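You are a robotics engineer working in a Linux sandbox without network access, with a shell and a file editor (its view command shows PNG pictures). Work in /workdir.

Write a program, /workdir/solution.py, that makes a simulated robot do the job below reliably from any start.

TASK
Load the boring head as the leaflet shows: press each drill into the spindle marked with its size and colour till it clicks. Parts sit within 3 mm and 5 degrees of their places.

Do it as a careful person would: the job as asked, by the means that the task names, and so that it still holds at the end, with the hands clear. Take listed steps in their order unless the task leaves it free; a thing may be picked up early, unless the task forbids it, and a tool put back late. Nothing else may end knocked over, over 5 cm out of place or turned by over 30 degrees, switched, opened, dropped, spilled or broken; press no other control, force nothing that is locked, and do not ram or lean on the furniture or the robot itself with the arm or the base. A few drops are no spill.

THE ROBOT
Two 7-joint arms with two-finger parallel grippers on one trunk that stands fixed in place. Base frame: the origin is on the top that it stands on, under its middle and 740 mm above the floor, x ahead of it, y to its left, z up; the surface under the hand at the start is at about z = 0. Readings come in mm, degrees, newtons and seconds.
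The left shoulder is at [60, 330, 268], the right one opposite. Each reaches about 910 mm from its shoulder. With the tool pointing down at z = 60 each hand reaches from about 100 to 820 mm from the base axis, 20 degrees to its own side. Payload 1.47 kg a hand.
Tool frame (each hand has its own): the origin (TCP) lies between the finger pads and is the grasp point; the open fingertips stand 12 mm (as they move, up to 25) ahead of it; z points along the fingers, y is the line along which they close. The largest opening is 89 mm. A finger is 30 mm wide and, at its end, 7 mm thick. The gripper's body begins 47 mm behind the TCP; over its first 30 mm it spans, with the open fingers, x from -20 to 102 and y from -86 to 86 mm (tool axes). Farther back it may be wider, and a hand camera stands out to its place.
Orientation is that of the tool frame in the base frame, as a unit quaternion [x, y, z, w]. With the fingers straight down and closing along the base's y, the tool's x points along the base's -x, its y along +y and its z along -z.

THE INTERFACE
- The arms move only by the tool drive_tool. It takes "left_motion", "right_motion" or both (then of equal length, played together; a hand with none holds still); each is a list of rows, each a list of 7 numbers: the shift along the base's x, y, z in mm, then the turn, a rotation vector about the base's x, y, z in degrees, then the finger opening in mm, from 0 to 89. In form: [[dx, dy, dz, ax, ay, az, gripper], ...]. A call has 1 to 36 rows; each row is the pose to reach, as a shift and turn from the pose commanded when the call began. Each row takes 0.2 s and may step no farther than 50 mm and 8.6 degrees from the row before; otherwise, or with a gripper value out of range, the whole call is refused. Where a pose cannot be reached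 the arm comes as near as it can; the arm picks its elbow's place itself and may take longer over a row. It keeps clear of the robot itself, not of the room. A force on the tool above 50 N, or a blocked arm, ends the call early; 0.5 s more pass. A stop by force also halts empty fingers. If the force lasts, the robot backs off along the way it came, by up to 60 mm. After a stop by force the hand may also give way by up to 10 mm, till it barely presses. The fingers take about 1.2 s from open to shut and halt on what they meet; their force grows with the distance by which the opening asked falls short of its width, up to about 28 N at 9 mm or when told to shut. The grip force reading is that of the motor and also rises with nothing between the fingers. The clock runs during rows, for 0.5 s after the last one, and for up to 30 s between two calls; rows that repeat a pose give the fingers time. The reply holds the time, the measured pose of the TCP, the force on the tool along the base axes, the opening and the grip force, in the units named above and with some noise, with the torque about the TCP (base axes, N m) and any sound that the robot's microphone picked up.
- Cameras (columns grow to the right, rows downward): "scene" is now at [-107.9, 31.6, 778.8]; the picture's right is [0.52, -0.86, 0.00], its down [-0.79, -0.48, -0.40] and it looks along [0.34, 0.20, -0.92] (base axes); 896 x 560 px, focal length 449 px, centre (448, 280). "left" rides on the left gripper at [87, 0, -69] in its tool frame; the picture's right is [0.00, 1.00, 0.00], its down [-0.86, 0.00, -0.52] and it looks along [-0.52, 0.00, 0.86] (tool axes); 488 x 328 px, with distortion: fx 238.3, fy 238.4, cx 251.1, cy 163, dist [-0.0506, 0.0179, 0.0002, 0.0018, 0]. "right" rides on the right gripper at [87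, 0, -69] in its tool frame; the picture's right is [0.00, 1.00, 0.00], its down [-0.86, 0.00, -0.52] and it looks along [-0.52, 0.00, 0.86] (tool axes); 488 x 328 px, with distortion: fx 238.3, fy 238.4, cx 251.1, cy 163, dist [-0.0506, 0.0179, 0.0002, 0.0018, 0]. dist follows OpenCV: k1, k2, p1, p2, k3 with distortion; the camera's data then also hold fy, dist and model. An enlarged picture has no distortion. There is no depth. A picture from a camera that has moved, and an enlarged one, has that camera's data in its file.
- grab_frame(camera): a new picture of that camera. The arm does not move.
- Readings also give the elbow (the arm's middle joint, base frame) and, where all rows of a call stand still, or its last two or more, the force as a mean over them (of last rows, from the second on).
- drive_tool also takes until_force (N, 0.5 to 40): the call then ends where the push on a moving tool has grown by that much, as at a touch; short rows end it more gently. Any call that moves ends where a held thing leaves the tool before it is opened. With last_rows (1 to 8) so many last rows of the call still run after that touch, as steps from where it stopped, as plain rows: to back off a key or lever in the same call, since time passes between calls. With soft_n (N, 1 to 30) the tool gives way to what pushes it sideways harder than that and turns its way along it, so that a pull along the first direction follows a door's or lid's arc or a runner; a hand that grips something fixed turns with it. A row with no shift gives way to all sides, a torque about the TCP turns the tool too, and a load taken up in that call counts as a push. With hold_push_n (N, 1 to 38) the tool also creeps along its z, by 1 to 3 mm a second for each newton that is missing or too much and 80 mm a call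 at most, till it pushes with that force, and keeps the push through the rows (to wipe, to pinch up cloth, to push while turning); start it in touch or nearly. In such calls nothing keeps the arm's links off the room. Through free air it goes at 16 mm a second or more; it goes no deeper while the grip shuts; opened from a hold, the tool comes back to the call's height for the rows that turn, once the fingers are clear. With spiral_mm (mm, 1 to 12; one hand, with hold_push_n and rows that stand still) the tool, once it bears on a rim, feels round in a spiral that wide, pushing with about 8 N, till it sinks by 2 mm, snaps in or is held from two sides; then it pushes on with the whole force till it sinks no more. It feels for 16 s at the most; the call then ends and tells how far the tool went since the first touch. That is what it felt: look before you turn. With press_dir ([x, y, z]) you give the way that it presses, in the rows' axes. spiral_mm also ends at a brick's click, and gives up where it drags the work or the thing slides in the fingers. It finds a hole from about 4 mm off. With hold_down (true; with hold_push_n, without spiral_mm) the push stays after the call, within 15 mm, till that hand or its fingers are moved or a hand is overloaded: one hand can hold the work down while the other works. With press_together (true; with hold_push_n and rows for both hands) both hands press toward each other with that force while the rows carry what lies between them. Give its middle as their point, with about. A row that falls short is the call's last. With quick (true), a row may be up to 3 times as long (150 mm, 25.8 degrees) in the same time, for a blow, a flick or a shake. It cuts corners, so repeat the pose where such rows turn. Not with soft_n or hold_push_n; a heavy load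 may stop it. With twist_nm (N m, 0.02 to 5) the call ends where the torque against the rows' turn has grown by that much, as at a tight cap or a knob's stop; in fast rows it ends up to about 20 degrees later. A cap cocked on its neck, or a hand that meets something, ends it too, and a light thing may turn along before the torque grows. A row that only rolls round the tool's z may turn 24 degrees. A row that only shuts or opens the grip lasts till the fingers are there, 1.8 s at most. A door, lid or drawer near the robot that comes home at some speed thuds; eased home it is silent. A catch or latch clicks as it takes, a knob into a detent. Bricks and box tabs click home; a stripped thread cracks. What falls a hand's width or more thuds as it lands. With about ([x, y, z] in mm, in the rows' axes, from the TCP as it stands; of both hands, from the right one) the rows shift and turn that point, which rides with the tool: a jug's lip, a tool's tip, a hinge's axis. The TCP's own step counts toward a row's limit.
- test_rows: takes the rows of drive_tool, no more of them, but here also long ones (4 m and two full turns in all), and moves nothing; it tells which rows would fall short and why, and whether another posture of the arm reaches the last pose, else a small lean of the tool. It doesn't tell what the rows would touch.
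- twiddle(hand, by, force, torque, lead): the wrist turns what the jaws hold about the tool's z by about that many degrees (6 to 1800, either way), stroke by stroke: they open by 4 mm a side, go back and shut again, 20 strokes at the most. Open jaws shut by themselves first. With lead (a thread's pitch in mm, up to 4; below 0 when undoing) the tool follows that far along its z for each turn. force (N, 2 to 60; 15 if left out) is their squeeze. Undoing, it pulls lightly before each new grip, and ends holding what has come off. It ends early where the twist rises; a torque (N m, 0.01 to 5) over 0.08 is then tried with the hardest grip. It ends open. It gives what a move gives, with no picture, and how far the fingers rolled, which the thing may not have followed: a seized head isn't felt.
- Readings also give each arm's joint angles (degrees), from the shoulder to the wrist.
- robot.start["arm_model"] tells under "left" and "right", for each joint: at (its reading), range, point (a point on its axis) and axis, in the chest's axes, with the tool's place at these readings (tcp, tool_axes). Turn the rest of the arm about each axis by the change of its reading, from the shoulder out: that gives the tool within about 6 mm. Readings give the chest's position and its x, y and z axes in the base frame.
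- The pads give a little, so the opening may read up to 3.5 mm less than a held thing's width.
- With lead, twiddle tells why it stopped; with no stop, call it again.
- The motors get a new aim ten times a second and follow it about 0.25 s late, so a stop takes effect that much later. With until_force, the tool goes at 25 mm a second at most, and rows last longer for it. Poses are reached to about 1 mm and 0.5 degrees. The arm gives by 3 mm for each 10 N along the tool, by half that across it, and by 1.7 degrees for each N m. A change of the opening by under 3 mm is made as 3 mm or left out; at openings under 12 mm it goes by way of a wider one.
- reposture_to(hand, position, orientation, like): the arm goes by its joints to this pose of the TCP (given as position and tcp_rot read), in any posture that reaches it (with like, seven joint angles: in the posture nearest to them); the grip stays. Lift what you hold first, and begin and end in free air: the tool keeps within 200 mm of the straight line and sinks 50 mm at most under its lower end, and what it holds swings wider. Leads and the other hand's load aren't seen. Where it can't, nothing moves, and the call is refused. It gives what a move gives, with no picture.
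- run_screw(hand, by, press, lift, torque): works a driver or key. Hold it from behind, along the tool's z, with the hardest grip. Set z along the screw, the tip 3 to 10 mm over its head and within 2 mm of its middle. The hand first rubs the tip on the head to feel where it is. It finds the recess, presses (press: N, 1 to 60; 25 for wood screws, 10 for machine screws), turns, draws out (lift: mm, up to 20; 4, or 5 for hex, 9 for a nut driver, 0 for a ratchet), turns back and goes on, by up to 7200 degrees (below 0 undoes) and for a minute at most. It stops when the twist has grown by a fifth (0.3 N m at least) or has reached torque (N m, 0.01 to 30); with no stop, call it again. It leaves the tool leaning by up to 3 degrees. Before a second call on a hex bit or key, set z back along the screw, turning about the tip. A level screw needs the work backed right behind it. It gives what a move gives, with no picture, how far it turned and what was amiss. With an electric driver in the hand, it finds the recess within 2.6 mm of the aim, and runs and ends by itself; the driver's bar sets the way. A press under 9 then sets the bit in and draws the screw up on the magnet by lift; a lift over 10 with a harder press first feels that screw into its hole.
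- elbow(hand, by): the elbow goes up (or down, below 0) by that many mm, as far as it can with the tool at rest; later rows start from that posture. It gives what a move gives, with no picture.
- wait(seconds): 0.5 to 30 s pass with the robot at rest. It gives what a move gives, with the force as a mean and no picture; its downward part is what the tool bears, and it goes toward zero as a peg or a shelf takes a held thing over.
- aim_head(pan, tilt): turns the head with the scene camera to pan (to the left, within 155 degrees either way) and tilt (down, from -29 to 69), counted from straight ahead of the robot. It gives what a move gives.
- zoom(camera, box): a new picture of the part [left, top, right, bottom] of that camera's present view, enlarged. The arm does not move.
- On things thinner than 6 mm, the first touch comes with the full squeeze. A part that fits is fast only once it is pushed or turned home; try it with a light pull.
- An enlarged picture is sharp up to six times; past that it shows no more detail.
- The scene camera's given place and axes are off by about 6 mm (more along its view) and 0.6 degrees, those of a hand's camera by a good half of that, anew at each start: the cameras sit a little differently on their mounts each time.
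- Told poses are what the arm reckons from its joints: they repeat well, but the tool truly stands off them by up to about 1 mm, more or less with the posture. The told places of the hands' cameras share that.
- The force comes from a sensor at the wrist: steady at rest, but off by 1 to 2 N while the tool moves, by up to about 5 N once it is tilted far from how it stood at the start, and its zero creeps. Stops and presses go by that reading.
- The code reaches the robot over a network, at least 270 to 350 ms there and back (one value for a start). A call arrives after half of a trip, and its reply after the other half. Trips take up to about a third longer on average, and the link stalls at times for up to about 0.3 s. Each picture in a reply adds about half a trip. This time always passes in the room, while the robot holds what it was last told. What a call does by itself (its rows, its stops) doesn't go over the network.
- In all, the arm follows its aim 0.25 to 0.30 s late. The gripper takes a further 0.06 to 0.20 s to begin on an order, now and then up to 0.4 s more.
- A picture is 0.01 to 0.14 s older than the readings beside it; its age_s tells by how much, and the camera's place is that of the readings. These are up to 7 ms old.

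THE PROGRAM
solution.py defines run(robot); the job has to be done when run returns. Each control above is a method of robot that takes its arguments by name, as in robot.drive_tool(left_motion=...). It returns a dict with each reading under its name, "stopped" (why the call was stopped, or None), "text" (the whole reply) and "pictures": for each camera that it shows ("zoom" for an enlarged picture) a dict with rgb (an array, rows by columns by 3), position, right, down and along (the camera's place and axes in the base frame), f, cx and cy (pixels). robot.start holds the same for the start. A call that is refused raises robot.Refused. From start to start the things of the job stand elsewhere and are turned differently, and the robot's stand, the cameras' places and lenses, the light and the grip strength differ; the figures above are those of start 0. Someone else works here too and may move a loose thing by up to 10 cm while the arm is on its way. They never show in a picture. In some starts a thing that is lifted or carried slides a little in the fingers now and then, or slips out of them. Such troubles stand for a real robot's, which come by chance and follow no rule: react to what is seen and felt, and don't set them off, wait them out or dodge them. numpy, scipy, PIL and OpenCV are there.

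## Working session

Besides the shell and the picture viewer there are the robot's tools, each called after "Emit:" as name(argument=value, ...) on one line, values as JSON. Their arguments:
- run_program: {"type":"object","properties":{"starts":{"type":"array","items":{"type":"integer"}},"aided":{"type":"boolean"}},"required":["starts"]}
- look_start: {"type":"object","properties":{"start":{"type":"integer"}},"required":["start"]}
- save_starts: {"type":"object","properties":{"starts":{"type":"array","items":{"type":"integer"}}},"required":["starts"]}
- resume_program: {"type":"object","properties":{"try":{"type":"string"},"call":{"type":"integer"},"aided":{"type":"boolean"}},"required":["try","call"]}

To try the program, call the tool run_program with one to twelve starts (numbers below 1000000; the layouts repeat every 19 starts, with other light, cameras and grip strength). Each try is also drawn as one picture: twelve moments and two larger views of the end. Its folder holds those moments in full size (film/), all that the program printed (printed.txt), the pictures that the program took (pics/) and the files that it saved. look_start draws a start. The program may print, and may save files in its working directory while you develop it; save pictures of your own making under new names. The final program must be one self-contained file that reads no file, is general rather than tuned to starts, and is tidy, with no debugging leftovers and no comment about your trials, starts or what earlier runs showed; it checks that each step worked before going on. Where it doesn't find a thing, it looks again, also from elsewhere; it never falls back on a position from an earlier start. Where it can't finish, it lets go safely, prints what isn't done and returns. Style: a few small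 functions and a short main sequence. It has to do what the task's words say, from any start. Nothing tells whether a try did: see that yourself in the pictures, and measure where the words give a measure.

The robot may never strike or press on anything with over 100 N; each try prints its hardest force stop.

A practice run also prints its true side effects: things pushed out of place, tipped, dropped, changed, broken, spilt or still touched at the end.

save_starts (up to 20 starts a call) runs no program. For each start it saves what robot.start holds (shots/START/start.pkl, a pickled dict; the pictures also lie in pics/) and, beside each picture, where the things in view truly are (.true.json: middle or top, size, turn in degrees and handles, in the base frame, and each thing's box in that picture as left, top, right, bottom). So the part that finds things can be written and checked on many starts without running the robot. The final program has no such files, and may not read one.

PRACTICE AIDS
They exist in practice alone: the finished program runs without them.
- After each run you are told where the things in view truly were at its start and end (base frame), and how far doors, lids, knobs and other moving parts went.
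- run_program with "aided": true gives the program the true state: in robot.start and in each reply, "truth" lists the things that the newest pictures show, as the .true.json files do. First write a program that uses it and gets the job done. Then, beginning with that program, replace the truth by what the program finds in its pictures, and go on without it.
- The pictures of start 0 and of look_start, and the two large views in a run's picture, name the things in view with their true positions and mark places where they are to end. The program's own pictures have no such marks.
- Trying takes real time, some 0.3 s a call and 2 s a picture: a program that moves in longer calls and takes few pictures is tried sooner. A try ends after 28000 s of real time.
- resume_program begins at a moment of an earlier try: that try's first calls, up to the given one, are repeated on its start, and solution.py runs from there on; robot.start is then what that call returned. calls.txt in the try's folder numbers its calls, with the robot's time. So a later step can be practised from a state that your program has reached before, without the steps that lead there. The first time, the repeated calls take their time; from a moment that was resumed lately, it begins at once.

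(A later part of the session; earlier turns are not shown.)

View /tmp/s.png

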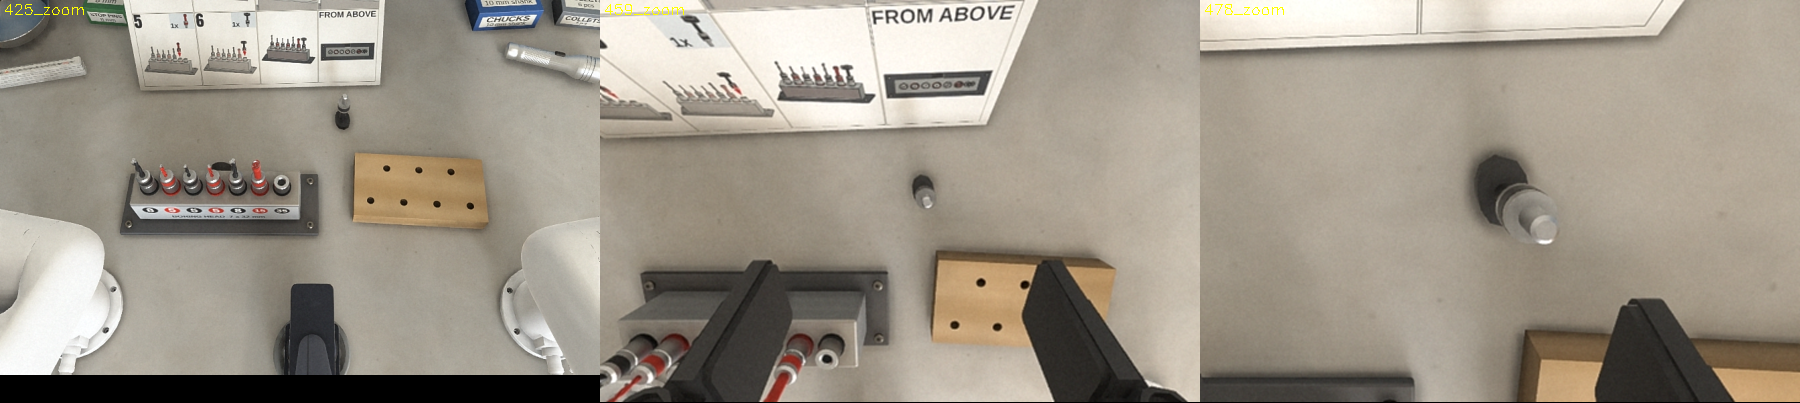

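```bash
cd /workdir/dev && wc -l *.py && cat a_geom.py b_shapes.py c_vision.py
```

```text
   133 a_geom.py
   172 b_shapes.py
    78 base.py
   196 c_vision.py
    33 cal.py
    28 cal2.py
    39 cal3.py
    21 chk.py
   318 d_arm.py
   207 e_bench.py
     8 ed.py
    26 exp.py
   263 f_task.py
     9 gr.py
  1289 lib.py
    14 mock.py
    20 mont.py
    16 prep.py
    23 rd.py
     9 sheet.py
    17 t1.py
     7 t2.py
    34 t3.py
    16 t4.py
    16 t5.py
    28 t6.py
    16 t7.py
    12 t8.py
    16 t9.py
    12 tu.py
    31 vis.py
    23 z_debug.py
  3130 total
"""Load the boring head: press each drill into its spindle, in the leaflet's order.

Things are found by fitting their outlines to the edges in pictures. A lying drill is
lifted by its shank with the right hand and handed to the left one, which takes it from
the tip's side and presses it home. Units are mm, degrees and newtons; a pose is a 4 x 4
matrix in the base frame.
"""
import re
from collections import Counter, namedtuple
from dataclasses import dataclass
from functools import lru_cache
from itertools import chain, product

import cv2
import numpy as np
from numpy.linalg import inv, norm
from scipy.ndimage import map_coordinates
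from scipy.optimize import least_squares
from scipy.spatial import cKDTree
from scipy.spatial.transform import Rotation

X, Y, Z = np.eye(3)
BASE = np.eye(4)


class Setback(Exception):
    """A step did not work; it may work after a new look."""


# ---------------------------------------------------------------- poses and solids

Solid = namedtuple("Solid", "pose half is_round")


def unit(vectors):
    return vectors / (norm(vectors, axis=-1, keepdims=True) + 1e-12)


def shift(x=0.0, y=0.0, z=0.0):
    pose = np.eye(4)
    pose[:3, 3] = x, y, z
    return pose


def turn(axis, degrees=1.0):
    pose = np.eye(4)
    pose[:3, :3] = cv2.Rodrigues(np.radians(degrees) * np.asarray(axis, float))[0]
    return pose


def frame(origin, z, x):
    """The pose at origin with that z axis, and its x axis as near to x as can be."""
    z = unit(np.asarray(z, float))
    y = unit(np.cross(z, x))
    pose = shift(*origin)
    pose[:3, :3] = np.column_stack([np.cross(y, z), y, z])
    return pose


def heading(degrees):
    return turn(Z, degrees)[:3, 0]


def place(pose):
    return pose[:3, 3]


def axis(pose):
    return pose[:3, 2]


def apply(pose, points):
    return np.asarray(points, float) @ pose[:3, :3].T + place(pose)


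def step_between(start, goal):
    """The shift and the rotation vector, in base axes, that lead from start to goal."""
    rotation = Rotation.from_matrix(goal[:3, :3] @ start[:3, :3].T)
    return np.r_[place(goal) - place(start), rotation.as_rotvec(degrees=True)]


def apart(a, b):
    return norm(place(a) - place(b))


def angle(a, b):
    return np.degrees(np.arccos(np.clip(unit(a) @ unit(b), -1, 1)))


def box(pose, xs, ys, zs, is_round=False):
    spans = np.array([xs, ys, zs], float)
    return Solid(pose @ shift(*spans.mean(1)), np.ptp(spans, axis=1) / 2, is_round)


def rod(pose, radius, low, high):
    return box(pose, (-radius, radius), (-radius, radius), (low, high), True)


def distances(points, solids):
    """How far each point is from the nearest solid; below zero inside one."""
    nearest = np.full(len(points), 1000.0)
    for solid in solids:
        local = (points - place(solid.pose)) @ solid.pose[:3, :3]
        beyond = np.abs(local) - solid.half
        if solid.is_round:
            beyond = np.c_[np.hypot(local[:, 0], local[:, 1]) - solid.half[0], beyond[:, 2]]
        gap = norm(np.maximum(beyond, 0), axis=1) + np.minimum(beyond.max(1), 0)
        nearest = np.minimum(nearest, gap)
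    return nearest


def hidden(eye, points, solids):
    """Which points have a solid between them and the eye."""
    covered = np.zeros(len(points), bool)
    for solid in solids:
        origin = apply(inv(solid.pose), eye)
        rays = (points - eye) @ solid.pose[:3, :3] + 1e-9
        walls = np.stack([(side * solid.half - origin) / rays for side in (-1, 1)])
        enter, leave = walls.min(0).max(1), walls.max(0).min(1)
        covered |= (enter < leave) & (enter > 0) & (enter < 1)
    return covered


def skin(solids, spacing):
    """Points all over the faces of the solids' boxes."""
    points = []
    for solid in solids:
        ticks = [np.linspace(-1, 1, int(np.ceil(2 * half / spacing)) + 1) for half in solid.half]
        grid = np.array(list(product(*ticks)))
        points.append(apply(solid.pose, grid[np.abs(grid).max(1) == 1] * solid.half))
    return np.vstack(points)


# ---------------------------------------------------------------- the shapes of things

RED, BLACK, WOOD, WHITE, STEEL = range(5)  # what lies on the inner side of an edge

# A drill's frame has its origin in the middle of the collar and z toward the tip.
SHANK_END, COLLAR, SHANK_RADIUS, COLLAR_RADIUS = -28.0, 10.0, 5.0, 10.0
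BAND = (-5.0, 4.0)
Kind = namedtuple("Kind", "name colour stem stem_end cutter paint_end tip resting_pitch")
THICK = Kind("black 8 mm drill", BLACK, 3.5, 50.0, 4.0, 52.5, 57.0, 0)
THIN_RED = Kind("red 5 mm drill", RED, 2.15, 36.0, 2.5, 37.0, 41.0, 0)
THIN_BLACK = Kind("black 5 mm drill", BLACK, 2.15, 36.0, 2.5, 37.0, 41.0, 0)
CAM = Kind("red 15 mm borer", RED, 5.0, 36.0, 7.5, 46.0, 47.0, -4)
HINGE = Kind("black 35 mm borer", BLACK, 4.7, 40.0, 17.5, 50.0, 51.0, 8)
KINDS = (THICK, THIN_RED, THIN_BLACK, CAM, HINGE)

# The leaflet's steps: a spindle, counted from the left, and the drill that its mark asks for.
LEAFLET = ((0, THICK), (4, THICK), (1, THIN_RED), (3, THIN_RED), (2, THIN_BLACK), (5, CAM),
           (6, HINGE))
SPINDLES = np.array([[0, 96 - 32 * number, 90] for number in range(7)], float)
BLOCK_HOLES = np.array([[27.5 if n % 2 else -27.5, 75 - 25 * n, 30] for n in range(7)])
LEAFLET_LEAN = 27
WORK_AREA = ((-80, 620), (-620, 620))

TABLE = box(BASE, (-2000, 2000), (-2000, 2000), (-200, 0))
TRUNK = [rod(BASE, 48, 0, 85), box(BASE, (-110, 74), (-29, 29), (80, 106)),
         box(shift(z=95) @ turn(Y, -11), (-20, 20), (-20, 20), (0, 600)),
         rod(shift(60, 330), 64, 0, 130), rod(shift(60, -330), 64, 0, 130),
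         rod(shift(60, 330), 71, 130, 335), rod(shift(60, -330), 71, 130, 335)]


def head_solids(pose):
    bolts = [rod(pose @ shift(x, y), 5.5, 8, 12) for x in (-38, 38) for y in (-138, 138)]
    return bolts + [box(pose, (-50, 50), (-150, 150), (0, 8)),
                    box(pose, (-28, 28), (-120, 120), (0, 68)),
                    box(pose, (28, 54), (-16, 16), (0, 55)),
                    box(pose, (-12, 12), (-108, 108), (0, 90))]


def block_solids(pose):
    return [box(pose, (-52, 52), (-100, 100), (0, 30))]


def leaflet_solids(pose, margin):
    return [box(pose @ turn(Y, LEAFLET_LEAN), (-margin / 2, 60 + 3 * margin),
                (-210 - margin, 210 + margin), (0, 297 + margin))]


def drill_solids(kind, pose):
    return [rod(pose, SHANK_RADIUS, SHANK_END, 0), rod(pose, COLLAR_RADIUS, -COLLAR, COLLAR),
            rod(pose, kind.stem, 0, kind.stem_end), rod(pose, kind.cutter, kind.stem_end, kind.tip)]


def fingertips(opening):
    """How far the fingertips stand ahead of the TCP; they swing on 55 mm links."""
    return np.sqrt(55 ** 2 - (opening / 2 - 9) ** 2) - 29.9


def finger_solids(pose, opening):
    tip, face = fingertips(opening), opening / 2
    parts = ((15.5, 0, 7, tip - 40, tip), (10, 7, 14.3, tip - 40, tip - 7),
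             (15, 3, 30, tip - 53, tip - 37), (15, 3, 47, tip - 75, tip - 52))
    return [box(pose, (-width, width), (side * (face + inner), side * (face + outer)), zs)
            for side in (-1, 1) for width, inner, outer, *zs in parts]


def palm_solids(pose):
    """The gripper's body, its plug and its camera."""
    return [box(pose, (-24, 32), (-53, 53), (-80, -47)), box(pose, (-38, 38), (-55, 55), (-200, -80)),
            box(pose, (-56, -38), (-20, 20), (-122, -78)), box(pose, (38, 110), (-16, 16), (-125, -62))]


@lru_cache(None)
def hand_points(opening, spacing):
    """Points all over the hand, in the tool's frame; spacing holds for the fingers' ends."""
    parts = finger_solids(BASE, opening) + palm_solids(BASE)
    return np.vstack([skin([part], spacing if place(part.pose)[2] > -13 else 16) for part in parts])


# An outline has one row for each point of an edge: its place, the edge's direction, the
# direction out of the face that it bounds, and that face's colour.

def straight(start, end, outward, colour, count):
    start, end = np.array(start, float), np.array(end, float)
    return np.array([[*point, *unit(end - start), *outward, colour]
                     for point in np.linspace(start, end, count)])


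def arc(centre, radius, angles, colour, outward=None):
    rays = np.c_[np.cos(angles), np.sin(angles), 0 * angles]
    return np.c_[centre + radius * rays, np.cross(Z, rays),
                 rays if outward is None else 0 * rays + outward, np.full(len(rays), colour)]


def circle(centre, radius, colour, count):
    return arc(centre, radius, np.linspace(0, 2 * np.pi, count, endpoint=False), colour)


def moved(pose, outline):
    rotation = pose[:3, :3].T
    return np.c_[apply(pose, outline[:, :3]), outline[:, 3:6] @ rotation,
                 outline[:, 6:9] @ rotation, outline[:, 9]]


def head_outline(eye):
    """The base plate, and each spindle's ring and mark in the colour of its drill."""
    parts = [straight([-46, 150 * side, 8], [46, 150 * side, 8], side * Y, BLACK, 10) for side in (-1, 1)]
    side = np.sign(eye[0])
    parts.append(straight([50 * side, -145, 2], [50 * side, 145, 2], side * X, BLACK, 16))
    for number, kind in LEAFLET:
        y = SPINDLES[number, 1]
        near = np.arctan2(eye[1] - y, eye[0]) + np.linspace(-1.3, 1.3, 5)
        parts.append(arc([0, y, 69], 13, near, kind.colour))
        if eye[0] < -0.3 * eye[2]:
            parts.append(moved(frame([-28.5, y, 48], -X, Z), circle(0, 11, kind.colour, 4)))
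    return np.vstack(parts)


def bore_outline(eye):
    return np.vstack([circle(top - 2.5 * Z, 5.2, BLACK, 20) for top in SPINDLES])


def block_outline(eye):
    sides = []
    for outward, depth, width in ((X, 52, 95), (-X, 52, 95), (Y, 100, 47), (-Y, 100, 47)):
        middle = outward * depth + Z * (0 if eye @ outward > depth else 30)
        across = np.cross(Z, outward) * width
        sides.append(straight(middle - across, middle + across, outward, WOOD, width // 4))
    return np.vstack(sides + [circle(hole, 5.5, BLACK, 8) for hole in BLOCK_HOLES])


def leaflet_outline(eye):
    sides = [straight([0, 210 * side, 8], [0, 210 * side, 290], side * Y, WHITE, 12) for side in (-1, 1)]
    ends = [straight([0, -200, z], [0, 200, z], way * Z, WHITE, 16) for z, way in ((0, -1), (297, 1))]
    return moved(turn(Y, LEAFLET_LEAN), np.vstack(sides + ends))


def flanks(eye, radius, low, high, colour, count):
    """The two lines that bound a cylinder round the z axis, as seen from the eye."""
    facing = np.degrees(np.arctan2(eye[1], eye[0]))
    spread = np.degrees(np.arccos(min(1, radius / norm(eye[:2]))))
    return np.vstack([straight(out * radius + low * Z, out * radius + high * Z, out, colour, count)
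                      for out in (heading(facing - spread), heading(facing + spread))])


def drill_outline(kind, eye):
    """The edges of the painted parts that the drill's own wider parts leave in view."""
    front = np.arctan2(eye[1], eye[0]) + np.linspace(-1.1, 1.1, 11)
    slant = eye[2] / (norm(eye[:2]) + 1)
    low = COLLAR + 2 + max(0, -slant) * np.sqrt(COLLAR_RADIUS ** 2 - kind.stem ** 2)
    high = kind.stem_end - 1.5 - max(0, slant) * np.sqrt(kind.cutter ** 2 - kind.stem ** 2)
    parts = [arc(BAND[0] * Z, COLLAR_RADIUS, front, kind.colour, -Z),
             arc(BAND[1] * Z, COLLAR_RADIUS, front, kind.colour, Z),
             flanks(eye, COLLAR_RADIUS, BAND[0] + 1.5, BAND[1] - 1.5, kind.colour, 5),
             flanks(eye, kind.stem, min(low, high), high, kind.colour, 11)]
    if kind is not HINGE:
        return np.vstack(parts + [arc(kind.paint_end * Z, 0.85 * kind.stem, front, kind.colour, Z)])
    for z, way, angles in ((kind.stem_end + 1, -1, np.delete(front, [4, 5, 6])), (kind.paint_end, 1, front)):
        face_shows = way * eye[2] > way * z
        parts.append(arc(z * Z, 0.83 * kind.cutter, angles + np.pi * face_shows, kind.colour, way * Z))
    return np.vstack(parts)


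def finger_outline(eye):
    """The wide open fingers, in the tool's frame, as the hand's own camera sees them."""
    edges = [straight([-15.05, 44.55, -20], [-15.05, 44.55, 6], -X, BLACK, 16),
             straight([-11, 44.55, 10.2], [11, 44.55, 10.2], Z, BLACK, 16),
             straight([15.6, 47.5, 9], [15.6, 50.5, 9], Z, BLACK, 8),
             straight([15.6, 51.45, -4], [15.6, 51.45, 7], Y, BLACK, 8),
             straight([7.7, 58.25, -22], [7.7, 58.25, -1], Y, BLACK, 16)]
    return np.vstack([moved(np.diag([1, side, 1, 1]), np.vstack(edges)) for side in (-1, 1)])


# ---------------------------------------------------------------- seeing

def camera_pose(picture):
    return frame(picture["position"], picture["along"], picture["right"])


class View:
    """An enlarged picture, its camera's corrected pose and the robot's parts that are in the way."""

    def __init__(self, picture, correction, blockers):
        self.picture = picture  # DEBUG
        self.pose = camera_pose(picture) @ correction
        self.focal = picture["f"]
        self.centre = np.array([picture["cx"], picture["cy"]]) - 0.5
        self.blockers = blockers
        smooth = cv2.GaussianBlur(picture["rgb"].astype(np.float32), (0, 0), 0.7)
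        (red, green, blue), light = np.moveaxis(smooth, 2, 0), smooth.max(2)
        self.layers = np.stack([red - 2 * green + blue, -light, 2 * (green - blue), light, light])
        self.size = np.array(light.shape[::-1])

    def project(self, points):
        local = (points - place(self.pose)) @ self.pose[:3, :3]
        return self.centre + self.focal * local[..., :2] / np.maximum(local[..., 2:], 1)

    def frames(self, points):
        pixels = self.project(points)
        return np.all((pixels > 3) & (pixels < self.size - 4), axis=1)

    def shows(self, points, solids=()):
        return self.frames(points) & ~hidden(place(self.pose), points, [*self.blockers, *solids])

    def read(self, colours, points):
        pixels = np.clip(np.rint(self.project(points)), 0, self.size - 1).astype(int)
        return self.layers[colours, pixels[..., 1], pixels[..., 0]]

    def contrast(self, outline, origins, gap):
        """How well the outline, set at each of the origins, parts its colours from the rest."""
        points, out = origins[:, None] + outline[:, :3], outline[:, 6:9] * gap
        colours = outline[:, 9].astype(int)
        drop = self.read(colours, points - out) - self.read(colours, points + out)
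        return np.tanh(drop / (0.25 * self.layers[WHITE, ::8, ::8].mean())).mean(1)

    def edges(self, outline, reach):
        """For each outline point: the nearest strong edge's pixel, its normal (mm a pixel), its strength."""
        points, colours = outline[:, :3], outline[:, 9:]
        pixels = self.project(points)
        normals = unit(self.project(points + outline[:, 3:6]) - pixels)[:, ::-1] * [1, -1]
        outward = self.project(points + outline[:, 6:9]) - pixels
        normals *= np.where(np.sum(normals * outward, 1, keepdims=True) < 0, -1, 1)
        scale = self.focal / max(20, np.mean((points - place(self.pose)) @ axis(self.pose)))
        span = max(reach * scale, 1.5)
        offsets = np.arange(-int(4 * span) - 6, int(4 * span) + 7) / 4
        columns, rows = np.moveaxis(pixels[:, None] + normals[:, None] * offsets[:, None], 2, 0)
        profile = map_coordinates(self.layers, [colours + 0 * rows, rows, columns], order=1, mode="nearest")
        light = map_coordinates(self.layers[WHITE], [rows, columns], order=1, mode="nearest")
        drop = profile[:, :-12] - profile[:, 12:] + profile[:, 4:-8] - profile[:, 8:-4]
        drop = np.where(colours == STEEL, np.abs(drop), drop) / (light.mean(1, keepdims=True) + 15)
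        best = np.argmax(drop * (1 - 0.5 * (offsets[6:-6] / span) ** 2), axis=1)
        strength = np.clip((drop[np.arange(len(best)), best] - 0.08) / 0.2, 0, 1)
        return pixels + normals * offsets[6 + best, None], normals / scale, strength


def match(shape, pose, view, solids, reach):
    """The shape's points that the view shows (in its own frame) with their edges, and their share."""
    outline = shape(apply(inv(pose), place(view.pose)))
    shown = view.shows(apply(pose, outline[:, :3]), solids)
    pixels, normals, strength = view.edges(moved(pose, outline), reach)
    return outline[shown, :3], pixels[shown], normals[shown], strength[shown], shown.mean()


def fit(shape, guess, views, spread, reaches, solids=()):
    """The pose near the guess at which the shape's outline lies best on the pictures' edges.

    spread tells how far the guess may be off along and about each of its own axes.
    """
    def posed(change):
        change = change * spread
        return guess @ shift(*change[:3]) @ turn(change[3:])

    def misfit(change, matches, slack):
        pose, errors = posed(change), [change * min(1, 0.6 / slack)]
        for view, (points, pixels, normals, strength, _) in zip(views, matches):
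            off = np.sum((view.project(apply(pose, points)) - pixels) * normals, 1) / slack
            errors.append(strength * np.sign(off) * np.sqrt(np.log1p(off ** 2)))
        return np.concatenate(errors)

    change = np.zeros(6)
    for reach in reaches:
        matches = [match(shape, posed(change), view, solids, reach) for view in views]
        change = least_squares(misfit, change, args=(matches, reach / 3), method="lm", ftol=1e-3).x
    return posed(change)


def support(shape, pose, view, solids, slack):
    """The share of the outline in view that lies on an edge, and the share that is in view."""
    points, pixels, normals, strength, share = match(shape, pose, view, solids, 1.5 * slack)
    off = np.sum((view.project(apply(pose, points)) - pixels) * normals, 1)
    return np.sum(strength * (np.abs(off) < slack)) / max(1, len(off)), share


def search(shape, view, origins, turns, gap, count=1):
    """The few best poses, well apart, of all that the origins and the turns make up."""
    if len(origins) == 0:
        return []
    toward_eye = place(view.pose) - origins.mean(0)
    scores = np.array([view.contrast(moved(turned, shape(toward_eye @ turned[:3, :3])), origins, gap)
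                       for turned in turns])
    found = []
    for _ in range(count):
        way, spot = np.unravel_index(np.argmax(scores), scores.shape)
        if scores[way, spot] < 0.25:
            break
        found.append(shift(*origins[spot]) @ turns[way])
        scores[:, norm(origins - origins[spot], axis=1) < 8 * gap] = 0
    return found


def grid(xs, ys, spacing):
    return np.array(list(product(np.arange(*xs, spacing), np.arange(*ys, spacing), [0.0])))


def find_standing(shape, view, yaws, spacing, gap):
    """The pose of a large thing that stands on the table, or None."""
    origins = grid((50, 700), (-450, 550), spacing)
    origins = origins[view.frames(origins)]
    for guess in search(shape, view, origins, [turn(Z, yaw) for yaw in yaws], gap):
        pose = fit(shape, guess, [view], [10, 10, 5, 0, 0, 5], (2 * gap, gap, 4, 3))
        if support(shape, pose, view, [], 3)[0] > 0.5:
            return pose
    return None


@dataclass(eq=False)
class Drill:
    kind: Kind
    pose: np.ndarray

    @property
    def upright(self):
        return axis(self.pose)[2] > 0.9

    def solids(self):
        return drill_solids(self.kind, self.pose)

    def outline(self, eye):
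        return drill_outline(self.kind, eye)

    def spine(self):
        return apply(self.pose, np.outer(np.linspace(SHANK_END, self.kind.tip, 12), Z))

    def matches(self, other):
        return self.kind is other.kind and norm(self.spine() - other.spine(), axis=1).max() < 8

    def clashes(self, other):
        return apart(self.pose, other.pose) < 17 or distances(self.spine()[1:-1], other.solids()).min() < 0

    def likeness(self, views, solids, slack):
        """From 0 to about 1: how well the views bear out that the drill is there."""
        found, shown = np.array([support(self.outline, self.pose, view, solids, slack) for view in views]).T
        best = 0.88 if self.kind is HINGE else 1  # its head is not quite round
        return found @ shown / max(shown.sum(), 0.6 * len(views)) / best


def drill_guesses(view, spots, holes, solids):
    """Rough places of drills that lie at some of the spots or stand in the holes."""
    spots = np.vstack([spots + (level + 10.5) * Z for level in (0, 8, 30, 68)])
    spots = spots[np.abs(distances(spots, [TABLE, *solids]) - 9) < 5]
    spots = spots[view.shows(spots + COLLAR_RADIUS * Z, solids)]
    bands = {colour: spots[view.contrast(circle(9 * Z, 4.5, colour, 8), spots, 3) > 0.25]
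             for colour in (RED, BLACK)}
    bores = (holes[:, None] + grid((-4.5, 5), (-4.5, 5), 1.5) + COLLAR * Z).reshape(-1, 3)
    for kind in KINDS:
        lying = [frame([0, 0, 0], heading(yaw), Z) @ turn(Y, kind.resting_pitch) for yaw in range(0, 360, 8)]
        for origins, turns in ((bands[kind.colour], lying), (bores[view.shows(bores)], [BASE])):
            for pose in search(Drill(kind, BASE).outline, view, origins, turns, 2, count=6):
                yield Drill(kind, pose)


def find_drills(views, spots, holes, solids, slack, least):
    """The drills that the views agree on, the surest first. slack: how far edges may be off."""
    rated = []
    for view in views:
        for drill in drill_guesses(view, spots, holes, solids):
            spread = [3, 3, 0.3, 0.2, 0.2, 0] if drill.upright else [2, 3, 3, 5, 2, 0]
            drill.pose = fit(drill.outline, drill.pose, [view], spread, (3, 2), solids)
            if drill.likeness([view], solids, 1.5) > 0.55:
                drill.pose = fit(drill.outline, drill.pose, views, spread, (4, 2, 1.2 * slack), solids)
                rated.append((drill.likeness(views, solids, slack), drill))
    drills = []
    for likeness, drill in sorted(rated, key=lambda pair: -pair[0]):
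        drill.score = likeness  # DEBUG
        if likeness > least and not any(drill.clashes(other) for other in drills):
            drills.append(drill)
    return drills
```

```bash
cd /workdir/dev && cat d_arm.py
```

```text
# ---------------------------------------------------------------- moving

class Chain:
    """The kinematics of one arm."""

    def __init__(self, start, side):
        model, chest = start["arm_model"][side], np.array(start["chest position"])
        self.rest, self.limits = np.array(model["at"]), np.array(model["range"])
        self.limits += np.outer([5, 25, 5, 5, 8, 6, 12], [1, -1])
        self.points, self.axes = np.array(model["point"]) + chest, unit(np.array(model["axis"]))
        self.tool = frame(chest + model["tcp"], model["tool_axes"][2], model["tool_axes"][0])

    def forward(self, joints):
        """The tool's pose, and a point on each joint's axis with its direction."""
        pose, points, axes = BASE, [], []
        for point, direction, change in zip(self.points, self.axes, joints - self.rest):
            points.append(apply(pose, point))
            axes.append(pose[:3, :3] @ direction)
            swing = turn(direction, change)
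            swing[:3, 3] = point - swing[:3, :3] @ point
            pose = pose @ swing
        return pose @ self.tool, np.array(points), np.array(axes)

    def solve(self, goal, seed):
        """Joint angles near the seed that reach the goal, or None.

        The elbow keeps its swing, unless the wrist is turned over: then the forearm keeps its roll.
        """
        joints = np.array(seed, float)
        for _ in range(25):
            pose, points, axes = self.forward(joints)
            error = step_between(pose, goal) / np.repeat([5.0, 1.0], 3)
            if np.abs(error).max() < 0.1:
                joints[6] = (joints[6] + 180) % 360 - 180
                return joints if abs(joints[6]) < self.limits[6, 1] else None
            rates = np.vstack([np.radians(np.cross(axes, place(pose) - points)).T / 5, axes.T])
            rates[:, 4 if turned_over(seed) else 2] = 0
            change = rates.T @ np.linalg.solve(rates @ rates.T + 1e-3 * np.eye(6), error)
            joints += change * min(1, 40 / np.abs(change[:6]).max())
            joints[:6] = np.clip(joints[:6], *self.limits[:6].T)
        return None

    def postures(self, goal, turn_over):
        """Postures with the elbow up that reach the goal; near the shoulder the wrist has to turn over."""
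        wrist = place(goal) - 240 * axis(goal) - self.points[0]
        facing = np.degrees(np.arctan2(wrist[1], wrist[0])) * self.axes[0, 2]
        usual = [(-20, swing, 130, 0, 70) for swing in (0, -25, 25)]
        turned = [(-30, -30, 135, 160, -60), (-30, -40, 135, 152, -60), (25, 40, 90, 160, -70)]
        for angles in turned if turn_over else usual:
            seed = np.array([facing - angles[1], *angles, 0])
            pose, _, axes = self.forward(seed)
            seed[6] = step_between(pose, goal)[3:] @ axes[6]
            joints = self.solve(goal, seed)
            if joints is not None and turned_over(joints) == turn_over and abs(joints[2]) < 110:
                yield joints

    def links(self, joints):
        """Points along the middle of the arm, from below the elbow to the gripper's body."""
        pose, points, _ = self.forward(joints)
        return np.vstack([0.2 * points[1] + 0.8 * points[3], np.linspace(points[3], points[5], 7),
                          apply(pose, np.outer([-235, -170], Z))])


def clearance(pose, opening, solids, spacing=20):
    """How far the hand at that pose keeps from the solids."""
    return distances(apply(pose, hand_points(opening, spacing)), solids).min()


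def turned_over(joints):
    return abs(joints[4]) > 130


def folded(joints):
    """The posture, facing the same way, with the hand drawn in high above the table."""
    wrist = [160 * np.sign(joints[4]), -85] if turned_over(joints) else [0, 97]
    return np.array([joints[0] + 0.7 * joints[2], -48, 0, 131, *wrist, joints[6]])


def straightened(joints):
    """The folded posture with a straight wrist, in which the wrist can turn over."""
    return folded(joints) * [1, 1, 1, 1, 1, 0, 1]


def effort(start, end):
    """About how far the arm has to swing between two postures."""
    return np.abs((end - start) * [3, 3, 2, 2, 1.5, 1.5, 0.7]).max()


class Arm:
    """One arm with its gripper and its camera."""

    LINK_RADIUS = 60
    PARKED = np.array([12.0, -71, -24, 149, -23, 80, 0])

    def __init__(self, robot, side):
        self.robot, self.side, self.reply = robot, side, robot.start
        self.chain = Chain(robot.start, side)
        self.mount = inv(self.pose) @ camera_pose(robot.start["pictures"][side])
        self.correction = BASE
        self.opening = 89.0
        self.load = None  # the drill in the hand, with its pose in the tool's frame
        self.load_width = 0
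        self.aim = self.pose  # the pose that rows count from
        self.trail = []  # the postures that it came by
        self.heard_click = False
        self.other = None

    @property
    def pose(self):
        rotation = Rotation.from_quat(self.reply[self.side + "_tcp_rot"]).as_rotvec(degrees=True)
        return shift(*self.reply[self.side + "_position"]) @ turn(rotation)

    @property
    def joints(self):
        return np.array(self.reply[self.side + "_joint angles"])

    @property
    def width(self):
        return self.reply[self.side + "_grip_width"]

    @property
    def force(self):
        return np.array(self.reply[self.side + "_ft_force"])

    def solids(self):
        reach = (-0.8 * self.LINK_RADIUS, 0.8 * self.LINK_RADIUS)
        links = [box(shift(*point), reach, reach, reach) for point in self.chain.links(self.joints)]
        return finger_solids(self.pose, self.width) + palm_solids(self.pose) + links

    def rows(self, goal, stride=35, rest=1):
        step = step_between(self.aim, goal)
        count = int(np.clip(np.ceil(max(norm(step[:3]) / stride, norm(step[3:]) / 7)), 1, 36 - rest))
        rows = [[*(step * min(1, row / count)).tolist(), float(self.opening)]
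                for row in range(1, count + rest + 1)]
        return {self.side + "_motion": rows}

    def arrive(self, goal):
        """Keep track of the pose that the arm is told to hold; True if that is the goal."""
        there = self.reply["stopped"] is None and "out of reach" not in self.reply["text"]
        self.aim = goal if there else self.pose
        if self.load and "left the tool" in self.reply["text"]:
            raise Setback(f"the {self.load.kind.name} slipped out of the {self.side} hand")
        return there

    def line(self, goal, stride=35, rest=1, **options):
        """Go straight toward the goal; True if nothing stopped the hand."""
        self.reply = self.robot.drive_tool(**self.rows(goal, stride, rest), **options)
        self.heard_click |= bool(re.search(r"heard:.*(snap|click)", self.reply["text"]))
        trace(self, dict(options, err=round(apart(self.pose, goal), 1)))  # DEBUG
        return self.arrive(self.pose if "hold_push_n" in options else goal)

    def move(self, goal, stride=35, **options):
        """Go straight to the goal, with nothing in the way."""
        if not self.line(goal, stride, **options) or apart(self.pose, goal) > 3:
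            raise Setback(f"the {self.side} hand was stopped on its way")

    def grip(self, opening):
        if opening != self.opening:
            self.opening = min(89, opening)
            self.line(self.aim, rest=0)

    def held(self):
        """The drill in the hand, with its pose in the base frame."""
        if abs(self.width - self.load_width) > 2:
            raise Setback(f"the {self.load.kind.name} slipped in the {self.side} hand")
        return Drill(self.load.kind, self.pose @ self.load.pose)

    def note(self, drill):
        """Remember how the drill sits in the hand."""
        self.load, self.load_width = Drill(drill.kind, inv(self.pose) @ drill.pose), self.width

    def release(self):
        self.load = None
        self.grip(self.width + 12)

    def turn_to(self, goal):
        return norm(step_between(self.pose, goal)[3:])

    def room(self, joints, solids):
        """The least distance of the hand, its load and the forearm from the solids."""
        points = hand_points(10 * int(np.ceil(self.width / 10)), 20)
        if self.load:
            points = np.vstack([points, skin(self.load.solids(), 20)])
        hand = distances(apply(self.chain.forward(joints)[0], points), solids).min()
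        return min(hand, distances(self.chain.links(joints), solids).min() - self.LINK_RADIUS)

    def way_is_clear(self, start, end, solids):
        """Whether the even swing of all joints keeps off the solids and near the straight line."""
        path = np.linspace(start, end, 3 + int(effort(start, end) / 7))
        places = np.array([place(self.chain.forward(joints)[0]) for joints in path])
        chord = np.linspace(places[0], places[-1], 30)
        stray = norm(places[:, None] - chord, axis=2).min(1).max()
        if stray > 150 or places[:, 2].min() < chord[:, 2].min() - 35:
            return False
        margin = min(25, self.room(start, solids) - 3, self.room(end, solids) - 3)
        return all(self.room(joints, solids) > margin for joints in path[1:-1])

    def route(self, end, solids):
        """Postures that lead clear of the solids to the end posture, or None."""
        def lifted(joints):
            return self.chain.solve(shift(z=110) @ self.chain.forward(joints)[0], joints)

        start = self.joints
        via = folded if turned_over(start) == turned_over(end) else straightened
        stops = [lifted(start), folded(start), *np.linspace(via(start), via(end), 4), folded(end), lifted(end), end]
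        stops, route = [stop for stop in stops if stop is not None], [start]
        while stops:
            ahead = next((n for n in reversed(range(len(stops)))
                          if self.way_is_clear(route[-1], stops[n], solids)), None)
            if ahead is None:
                return None
            route.append(stops[ahead])
            stops = stops[ahead + 1:]
        return route[1:]

    def swing_to(self, end, solids):
        """Go round the solids and the robot to the posture; False if there is no way."""
        route = self.route(end, [TABLE, *TRUNK, *solids, *self.other.solids()])
        there = bool(route) and all(map(self.take_posture, route))
        if there: log("    go", self.side, self.reply["time"], place(self.pose), len(route), self.joints.round().astype(int))  # DEBUG
        return there

    def ends(self, goal, solids, then=None, turn_over=False, margin=15):
        """Postures at the goal that keep off the solids and leave `then` in reach, the nearest first."""
        ends = [end for end in self.chain.postures(goal, turn_over)
                if self.room(end, [TABLE, *TRUNK, *solids, *self.other.solids()]) > margin
                and (then is None or self.chain.solve(then, end) is not None)]
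        return sorted(ends, key=lambda end: effort(self.joints, end) + abs(end[4]) / 2)

    def travel(self, goal, solids, **wishes):
        """Go to the goal in one of those postures; False if there is no way."""
        return any(self.swing_to(end, solids) for end in self.ends(goal, solids, **wishes))

    def come_over(self, goal, solids, turn_over, heights=(150, 110, 80)):
        """Go to a place from which the goal lies straight ahead and in reach; False if there is none."""
        if not any(self.travel(goal @ shift(z=-height), solids, then=goal, turn_over=turn_over, margin=8)
                   for height in heights):
            return False
        verdict = self.robot.test_rows(**self.rows(goal))["text"]
        if "every row is in reach" not in verdict: log("  TEST", verdict[:400])  # DEBUG
        return "every row is in reach" in verdict

    def take_posture(self, joints):
        """Swing to the posture, in shorter swings if a long one is refused; True once it is there."""
        goal, start = self.chain.forward(joints)[0], self.joints
        try:
            self.reply = self.robot.reposture_to(
                hand=self.side, position=place(goal).tolist(), like=joints.tolist(),
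                orientation=Rotation.from_matrix(goal[:3, :3]).as_quat().tolist())
        except self.robot.Refused:
            log("  REFUSED", self.side, self.joints.round(), joints.round(), place(goal).round())  # DEBUG
            return (effort(start, joints) > 70 and self.take_posture((start + joints) / 2)
                    and effort(self.joints, joints) < 0.8 * effort(start, joints) and self.take_posture(joints))
        trace(self, dict(off=np.abs(self.joints - joints).max().round()))  # DEBUG
        self.trail.append(start)
        return self.arrive(goal)

    def park(self, solids):
        """Go to the arm's own side; where no way leads there, first go back the way it came."""
        way_back = self.trail[-12:]
        while effort(self.joints, self.PARKED) > 25 and not self.swing_to(self.PARKED, solids):
            log("  BACKTRACK", self.side)  # DEBUG
            if not (way_back and self.take_posture(way_back.pop())):
                raise Setback(f"the {self.side} arm found no way to the side")

    def calibrate(self):
        """Find how the camera truly sits, from where it sees the open fingers; True if it saw them."""
        self.correction = BASE
        views = [self.photo(apply(self.pose, [0, 48 * side, -5]), 30, blockers=[]) for side in (-1, 1)]
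        seen = fit(finger_outline, self.pose, views, [4, 4, 4, 0.4, 0.4, 0.4], (9, 5, 3, 1.5, 0.8, 0.4))
        if min(support(finger_outline, seen, view, [], 0.15)[0] for view in views) < 0.7:
            return False
        self.correction = inv(views[0].pose) @ self.pose @ inv(seen) @ views[0].pose
        return True

    def viewpoints(self, target, slanted):
        """Poses from which the hand's camera looks down at the target, the handiest first."""
        for distance, lean in product((230, 300), (-5, 10) if slanted else (20, 0, 45)):
            hands = [frame([0, 0, 0], -Z, heading(yaw)) @ turn(Y, lean) for yaw in range(0, 360, 30)]
            for hand in sorted(hands, key=self.turn_to):
                yield shift(*(target - apply(hand @ self.mount, distance * Z))) @ hand

    def look(self, points, radius, solids, screens, slanted):
        """Two views of the points, past the screens, from places side by side; none if there is no way."""
        self.grip(89)
        target = points.mean(0)
        for turn_over, pose in product((False, True), self.viewpoints(target, slanted)):
            first, second = pose @ shift(y=-45), pose @ shift(y=45)
            if any(hidden(place(hand @ self.mount), points, TRUNK + screens).mean() > 0.3
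                   or clearance(hand, 90, solids) < 15 or clearance(hand, 90, TRUNK + self.other.solids()) < 30
                   for hand in (first, pose, second)):
                continue
            if self.travel(first, solids, then=second, turn_over=turn_over):
                view = self.photo(target, radius)
                self.line(second)
                if apart(self.pose, first) > 45:
                    return [view, self.photo(target, radius)]
        return []

    def photo(self, target, radius, blockers=None):
        """An enlarged view of what lies within the radius of the target."""
        picture = enlarge(self.robot, self.side, self.pose @ self.mount @ self.correction, target, radius)
        if blockers is None:
            blockers = [*TRUNK, *finger_solids(self.pose, self.width), *self.other.solids()]
        return View(picture, self.correction, blockers)


def enlarge(robot, camera, pose, target, radius):
    lens = robot.start["pictures"][camera]
    size = np.array(lens["rgb"].shape[1::-1])
    *across, depth = apply(inv(pose), target)
    scale = lens["f"] / max(depth, 20)
    half = size * min(0.5, radius * scale / size[1])
    middle = np.clip(np.array(across) * scale + [lens["cx"], lens["cy"]], half, size - half)
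    corners = [int(round(value)) for value in (*(middle - half), *(middle + half))]
    return robot.zoom(camera=camera, box=corners)["pictures"]["zoom"]
```

```bash
cd /workdir/dev && cat e_bench.py
```

```text
# ---------------------------------------------------------------- knowing where things are

OVERLOOKS = ((200, -330), (380, -80), (130, -30), (380, 250), (170, 470), (100, 170), (30, -170), (60, -500),
             (420, -420))


class Bench:
    """The two arms, and what they have found on the table."""

    def __init__(self, robot):
        self.robot = robot
        self.left, self.right = Arm(robot, "left"), Arm(robot, "right")
        self.left.other, self.right.other = self.right, self.left
        self.head = self.block = self.leaflet = None
        self.loose = []  # drills on the table or in the block
        self.inserted = {}  # drills in the head, by spindle
        self.bare = np.zeros((0, 3))  # places with nothing near them
        self.tried = []  # the poses of earlier grips
        self.correction = BASE  # of the scene camera's given pose

    def supports(self):
        things = ((head_solids, self.head), (block_solids, self.block))
        return [solid for shape, pose in things if pose is not None for solid in shape(pose)]

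    def screen(self, margin=0):
        return [] if self.leaflet is None else leaflet_solids(self.leaflet, margin)

    def solids(self, without=None):
        drills = [drill for drill in (*self.loose, *self.inserted.values()) if drill is not without]
        return self.supports() + self.screen(25) + [solid for drill in drills for solid in drill.solids()]

    def missing(self):
        found = Counter(drill.kind for drill in (*self.loose, *self.inserted.values()))
        return Counter(kind for _, kind in LEAFLET) - found

    def look(self, points, radius, arm, slanted=False):
        """Two views of the points by that arm's camera, or else by the other's."""
        for arm in (arm, arm.other):
            arm.other.park(self.solids())
            views = arm.look(points, radius, self.solids(), self.supports() + self.screen(), slanted)
            for view in views:
                view.blockers += self.screen()
            if views:
                return views
        return []

    def survey(self):
        """Find the leaflet, the head, the block and all loose drills anew."""
        for arm in (self.left, self.right):
            arm.park(self.solids())
        self.robot.aim_head(pan=0, tilt=60)
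        whole = View(self.robot.grab_frame(camera="scene")["pictures"]["scene"], self.correction, TRUNK)
        scene = View(enlarge(self.robot, "scene", whole.pose, [250, 20, 0], 300), self.correction, TRUNK)
        self.leaflet = on_table(find_standing(leaflet_outline, whole, range(-60, 61, 3), 12, 12))
        scene.blockers = TRUNK + self.screen()
        if self.leaflet is not None: log("leaflet", apply(self.leaflet @ turn(Y, LEAFLET_LEAN), 148.5 * Z), yaw(self.leaflet))  # DEBUG
        seen_block = find_standing(block_outline, scene, range(-90, 90, 6), 8, 8)
        if self.block is None or seen_block is None or norm(step_between(self.block, seen_block)[[0, 1, 5]]) > 2:
            self.block = on_table(seen_block)
            self.locate_head(scene)
            self.locate_block(scene)
            if seen_block is not None:
                amendment = inv(scene.pose) @ shift(*(place(self.block) - place(seen_block))) @ scene.pose
                self.correction, scene.pose = self.correction @ amendment, scene.pose @ amendment
        self.bare = bare_places(scene)
        self.take_stock(scene)

    def overviews(self, scene):
        """The scene camera's view, then wide views by the hands' cameras from one place after another."""
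        yield [scene]
        for x, y in OVERLOOKS:
            views = self.look(np.array([[x, y, 110]]), 300, self.left if y > 100 else self.right)
            if views:
                yield views

    def locate_head(self, scene):
        """Find the head, and measure its bores with the hand that is to fill them."""
        if self.head is not None:
            return
        for wide, *_ in self.overviews(scene):
            self.head = on_table(find_standing(head_outline, wide, range(-30, 31, 3), 5, 3.5))
            views = [] if self.head is None else self.look(apply(self.head, SPINDLES + 5 * Z), 125, self.left)
            if views:
                rough = fit(head_outline, self.head, views, [10, 10, 0, 0, 0, 2], (14, 7, 3))
                self.head = fit(bore_outline, rough, views, [5, 5, 0.5, 0, 0, 1], (4, 2, 1))
                log("head", place(self.head), yaw(self.head), [support(bore_outline, self.head, v, [], 0.7) for v in views])  # DEBUG
                if min(support(bore_outline, self.head, view, [], 0.7)[0] for view in views) > 0.9:
                    return
        self.head = self.block = None
        raise Setback("the boring head was not found")

    def locate_block(self, scene):
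        for wide, *_ in self.overviews(scene):
            self.block = on_table(find_standing(block_outline, wide, range(-90, 90, 6), 8, 8))
            views = [] if self.block is None else self.look(apply(self.block, BLOCK_HOLES + 5 * Z), 125, self.right)
            if views:
                self.block = fit(block_outline, self.block, views, [10, 10, 0, 0, 0, 3], (16, 8, 4, 2, 1))
                log("block", place(self.block), yaw(self.block), [support(block_outline, self.block, v, [], 1.5) for v in views])  # DEBUG
                if min(support(block_outline, self.block, view, [], 1.5)[0] for view in views) > 0.55:
                    return
        self.block = None
        raise Setback("the drill block was not found")

    def take_stock(self, scene):
        """Look closely at whatever newly seems a drill in the overviews, till none is missing."""
        known, self.loose = self.loose, []
        holes, spots = apply(self.block, BLOCK_HOLES), grid(*WORK_AREA, 3)
        for views in self.overviews(scene):
            sightings = find_drills(views, spots, holes, self.supports(), 1.2, 0.55)
            log("wide", [(d.kind.name[:9], round(d.score, 2), place(d.pose).round().tolist()) for d in sightings])  # DEBUG
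            self.loose += [drill for drill in known if any(map(drill.matches, sightings))
                           and not any(map(drill.clashes, self.loose))]
            for sighting in sightings:
                if self.missing() and not any(map(sighting.clashes, [*self.loose, *self.inserted.values()])):
                    self.inspect(sighting)
            if not self.missing():
                return

    def inspect(self, sighting):
        """Add the drills that a close look at the sighting's place shows whole."""
        points = sighting.spine() + 12 * Z
        views = self.look(points, 90, self.left if points[0, 1] > 220 else self.right, sighting.upright)
        spots = grid((-150, 150), (-150, 150), 2.5) + points.mean(0) * [1, 1, 0]
        for drill in find_drills(views, spots, apply(self.block, BLOCK_HOLES), self.supports(), 0.6, 0.7):
            log("  seen", drill.kind.name, round(drill.score, 2), drill.spine().mean(0), axis(drill.pose), all(view.frames(drill.spine()).all() for view in views))  # DEBUG
            if all(view.frames(drill.spine()).all() for view in views):
                self.loose = [other for other in self.loose if not drill.clashes(other)] + [drill]


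def on_table(pose):
    return None if pose is None else shift(z=-place(pose)[2]) @ pose


def bare_places(view):
    """Places in the right hand's easy reach where the view shows only table, the widest first."""
    spots = grid(*WORK_AREA, 3)
    light = np.array([view.read(WHITE, spots + 3 * way) for way in (X, -X, Y, -Y)])
    marks = spots[(np.ptp(light, axis=0) > 0.22 * light.max(0)) | ~view.shows(spots)]
    places = grid((120, 460), (-420, 100), 20)
    places = places[np.abs(norm(places - [60, -330, 0], axis=1) - 420) < 130]
    room = cKDTree(marks).query(places)[0]
    return places[np.argsort(-room)[:np.sum(room > 45)]]


# ---------------------------------------------------------------- choosing a grip

Grip = namedtuple("Grip", "pose width opening")
LEANS = ((0, 0), (0, 12), (0, -12), (0, 20), (0, -20), (20, 0), (-20, 0), (35, 0), (-35, 0))


def grips_across(drill, along, width, yaw=0, leans=LEANS):
    """Grips from above on a lying drill's point at `along`, each with how awkward it is."""
    contact, floor = apply(drill.pose, along * Z), place(drill.pose)[2] - COLLAR_RADIUS - 1
    for flip, aside, (pitch, roll), gap in product((0, 180), (0, -8, 8, -12, 12), leans, (12, 6)):
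        opening = min(89, width + gap)
        pose = (frame(contact, -Z, axis(drill.pose)) @ turn(Z, yaw + flip) @ turn(X, roll) @ turn(Y, pitch)
                @ shift(aside, 0, 6 - fingertips(width)))
        lowest = min(apply(pose, hand_points(size, 20))[:, 2].min() for size in (width, opening))
        rise = max(0, floor + 2 - lowest)
        pose = pose @ shift(z=-rise)
        if rise < 2 and clearance(pose, width + 3, drill.solids(), 4) > (-3 if yaw else 1):
            yield Grip(pose, width, opening), (abs(pitch) + abs(roll) + abs(aside)) / 20 + rise / 2 + (gap < 9)


def shank_grips(drill):
    """Grips from which the other hand can take the drill over."""
    return grips_across(drill, SHANK_END + 8.5, 2 * SHANK_RADIUS, leans=LEANS[:3])


def any_grips(drill):
    """Grips by the shank, the collar, the cutter or the two ends."""
    kind = drill.kind
    yield from grips_across(drill, SHANK_END + 8.5, 2 * SHANK_RADIUS)
    yield from grips_across(drill, 0, 2 * COLLAR_RADIUS)
    ends = grips_across(drill, (kind.tip + SHANK_END) / 2, kind.tip - SHANK_END, 90, LEANS[:1] + LEANS[5:7])
    for grip, cost in chain(grips_across(drill, kind.tip - 7, 2 * kind.cutter), ends):
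        yield grip, cost + 1


def tip_grip(drill, camera_side):
    """The grip from the tip's side: on the collar, or on a head too wide for the fingers to pass."""
    kind = drill.kind
    width, reach = (2 * kind.cutter, kind.stem_end - 10) if kind is HINGE else (2 * COLLAR_RADIUS, -4)
    origin = apply(drill.pose, (reach + fingertips(width)) * Z)
    return Grip(frame(origin, -axis(drill.pose), camera_side), width, width + 16)


def tip_grips(drill, leans=(0,)):
    """Grips on an upright drill from all sides, the hand leaning toward its camera."""
    for yaw, lean in product(range(-270, 90, 30), leans):
        grip = tip_grip(drill, heading(yaw))
        pivot = shift(z=fingertips(grip.width) - 6)
        pose = shift(z=lean / 10) @ grip.pose @ pivot @ turn(Y, -lean) @ inv(pivot)
        yield grip._replace(pose=pose), abs(yaw + 90) / 180 + lean / 30


def ranked(grips, solids, least):
    """Those of the grips that keep at least that far from the solids, the best first."""
    rated = []
    for grip, cost in grips:
        near = [solid for solid in TRUNK + solids if distances(place(grip.pose)[None], [solid]) < 200]
        room = min(clearance(grip.pose, size, near, 4) for size in (grip.opening, grip.width))
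        if room > least:
            rated.append((cost - min(room, 4), grip))
    return [grip for _, grip in sorted(rated, key=lambda pair: pair[0])]
```

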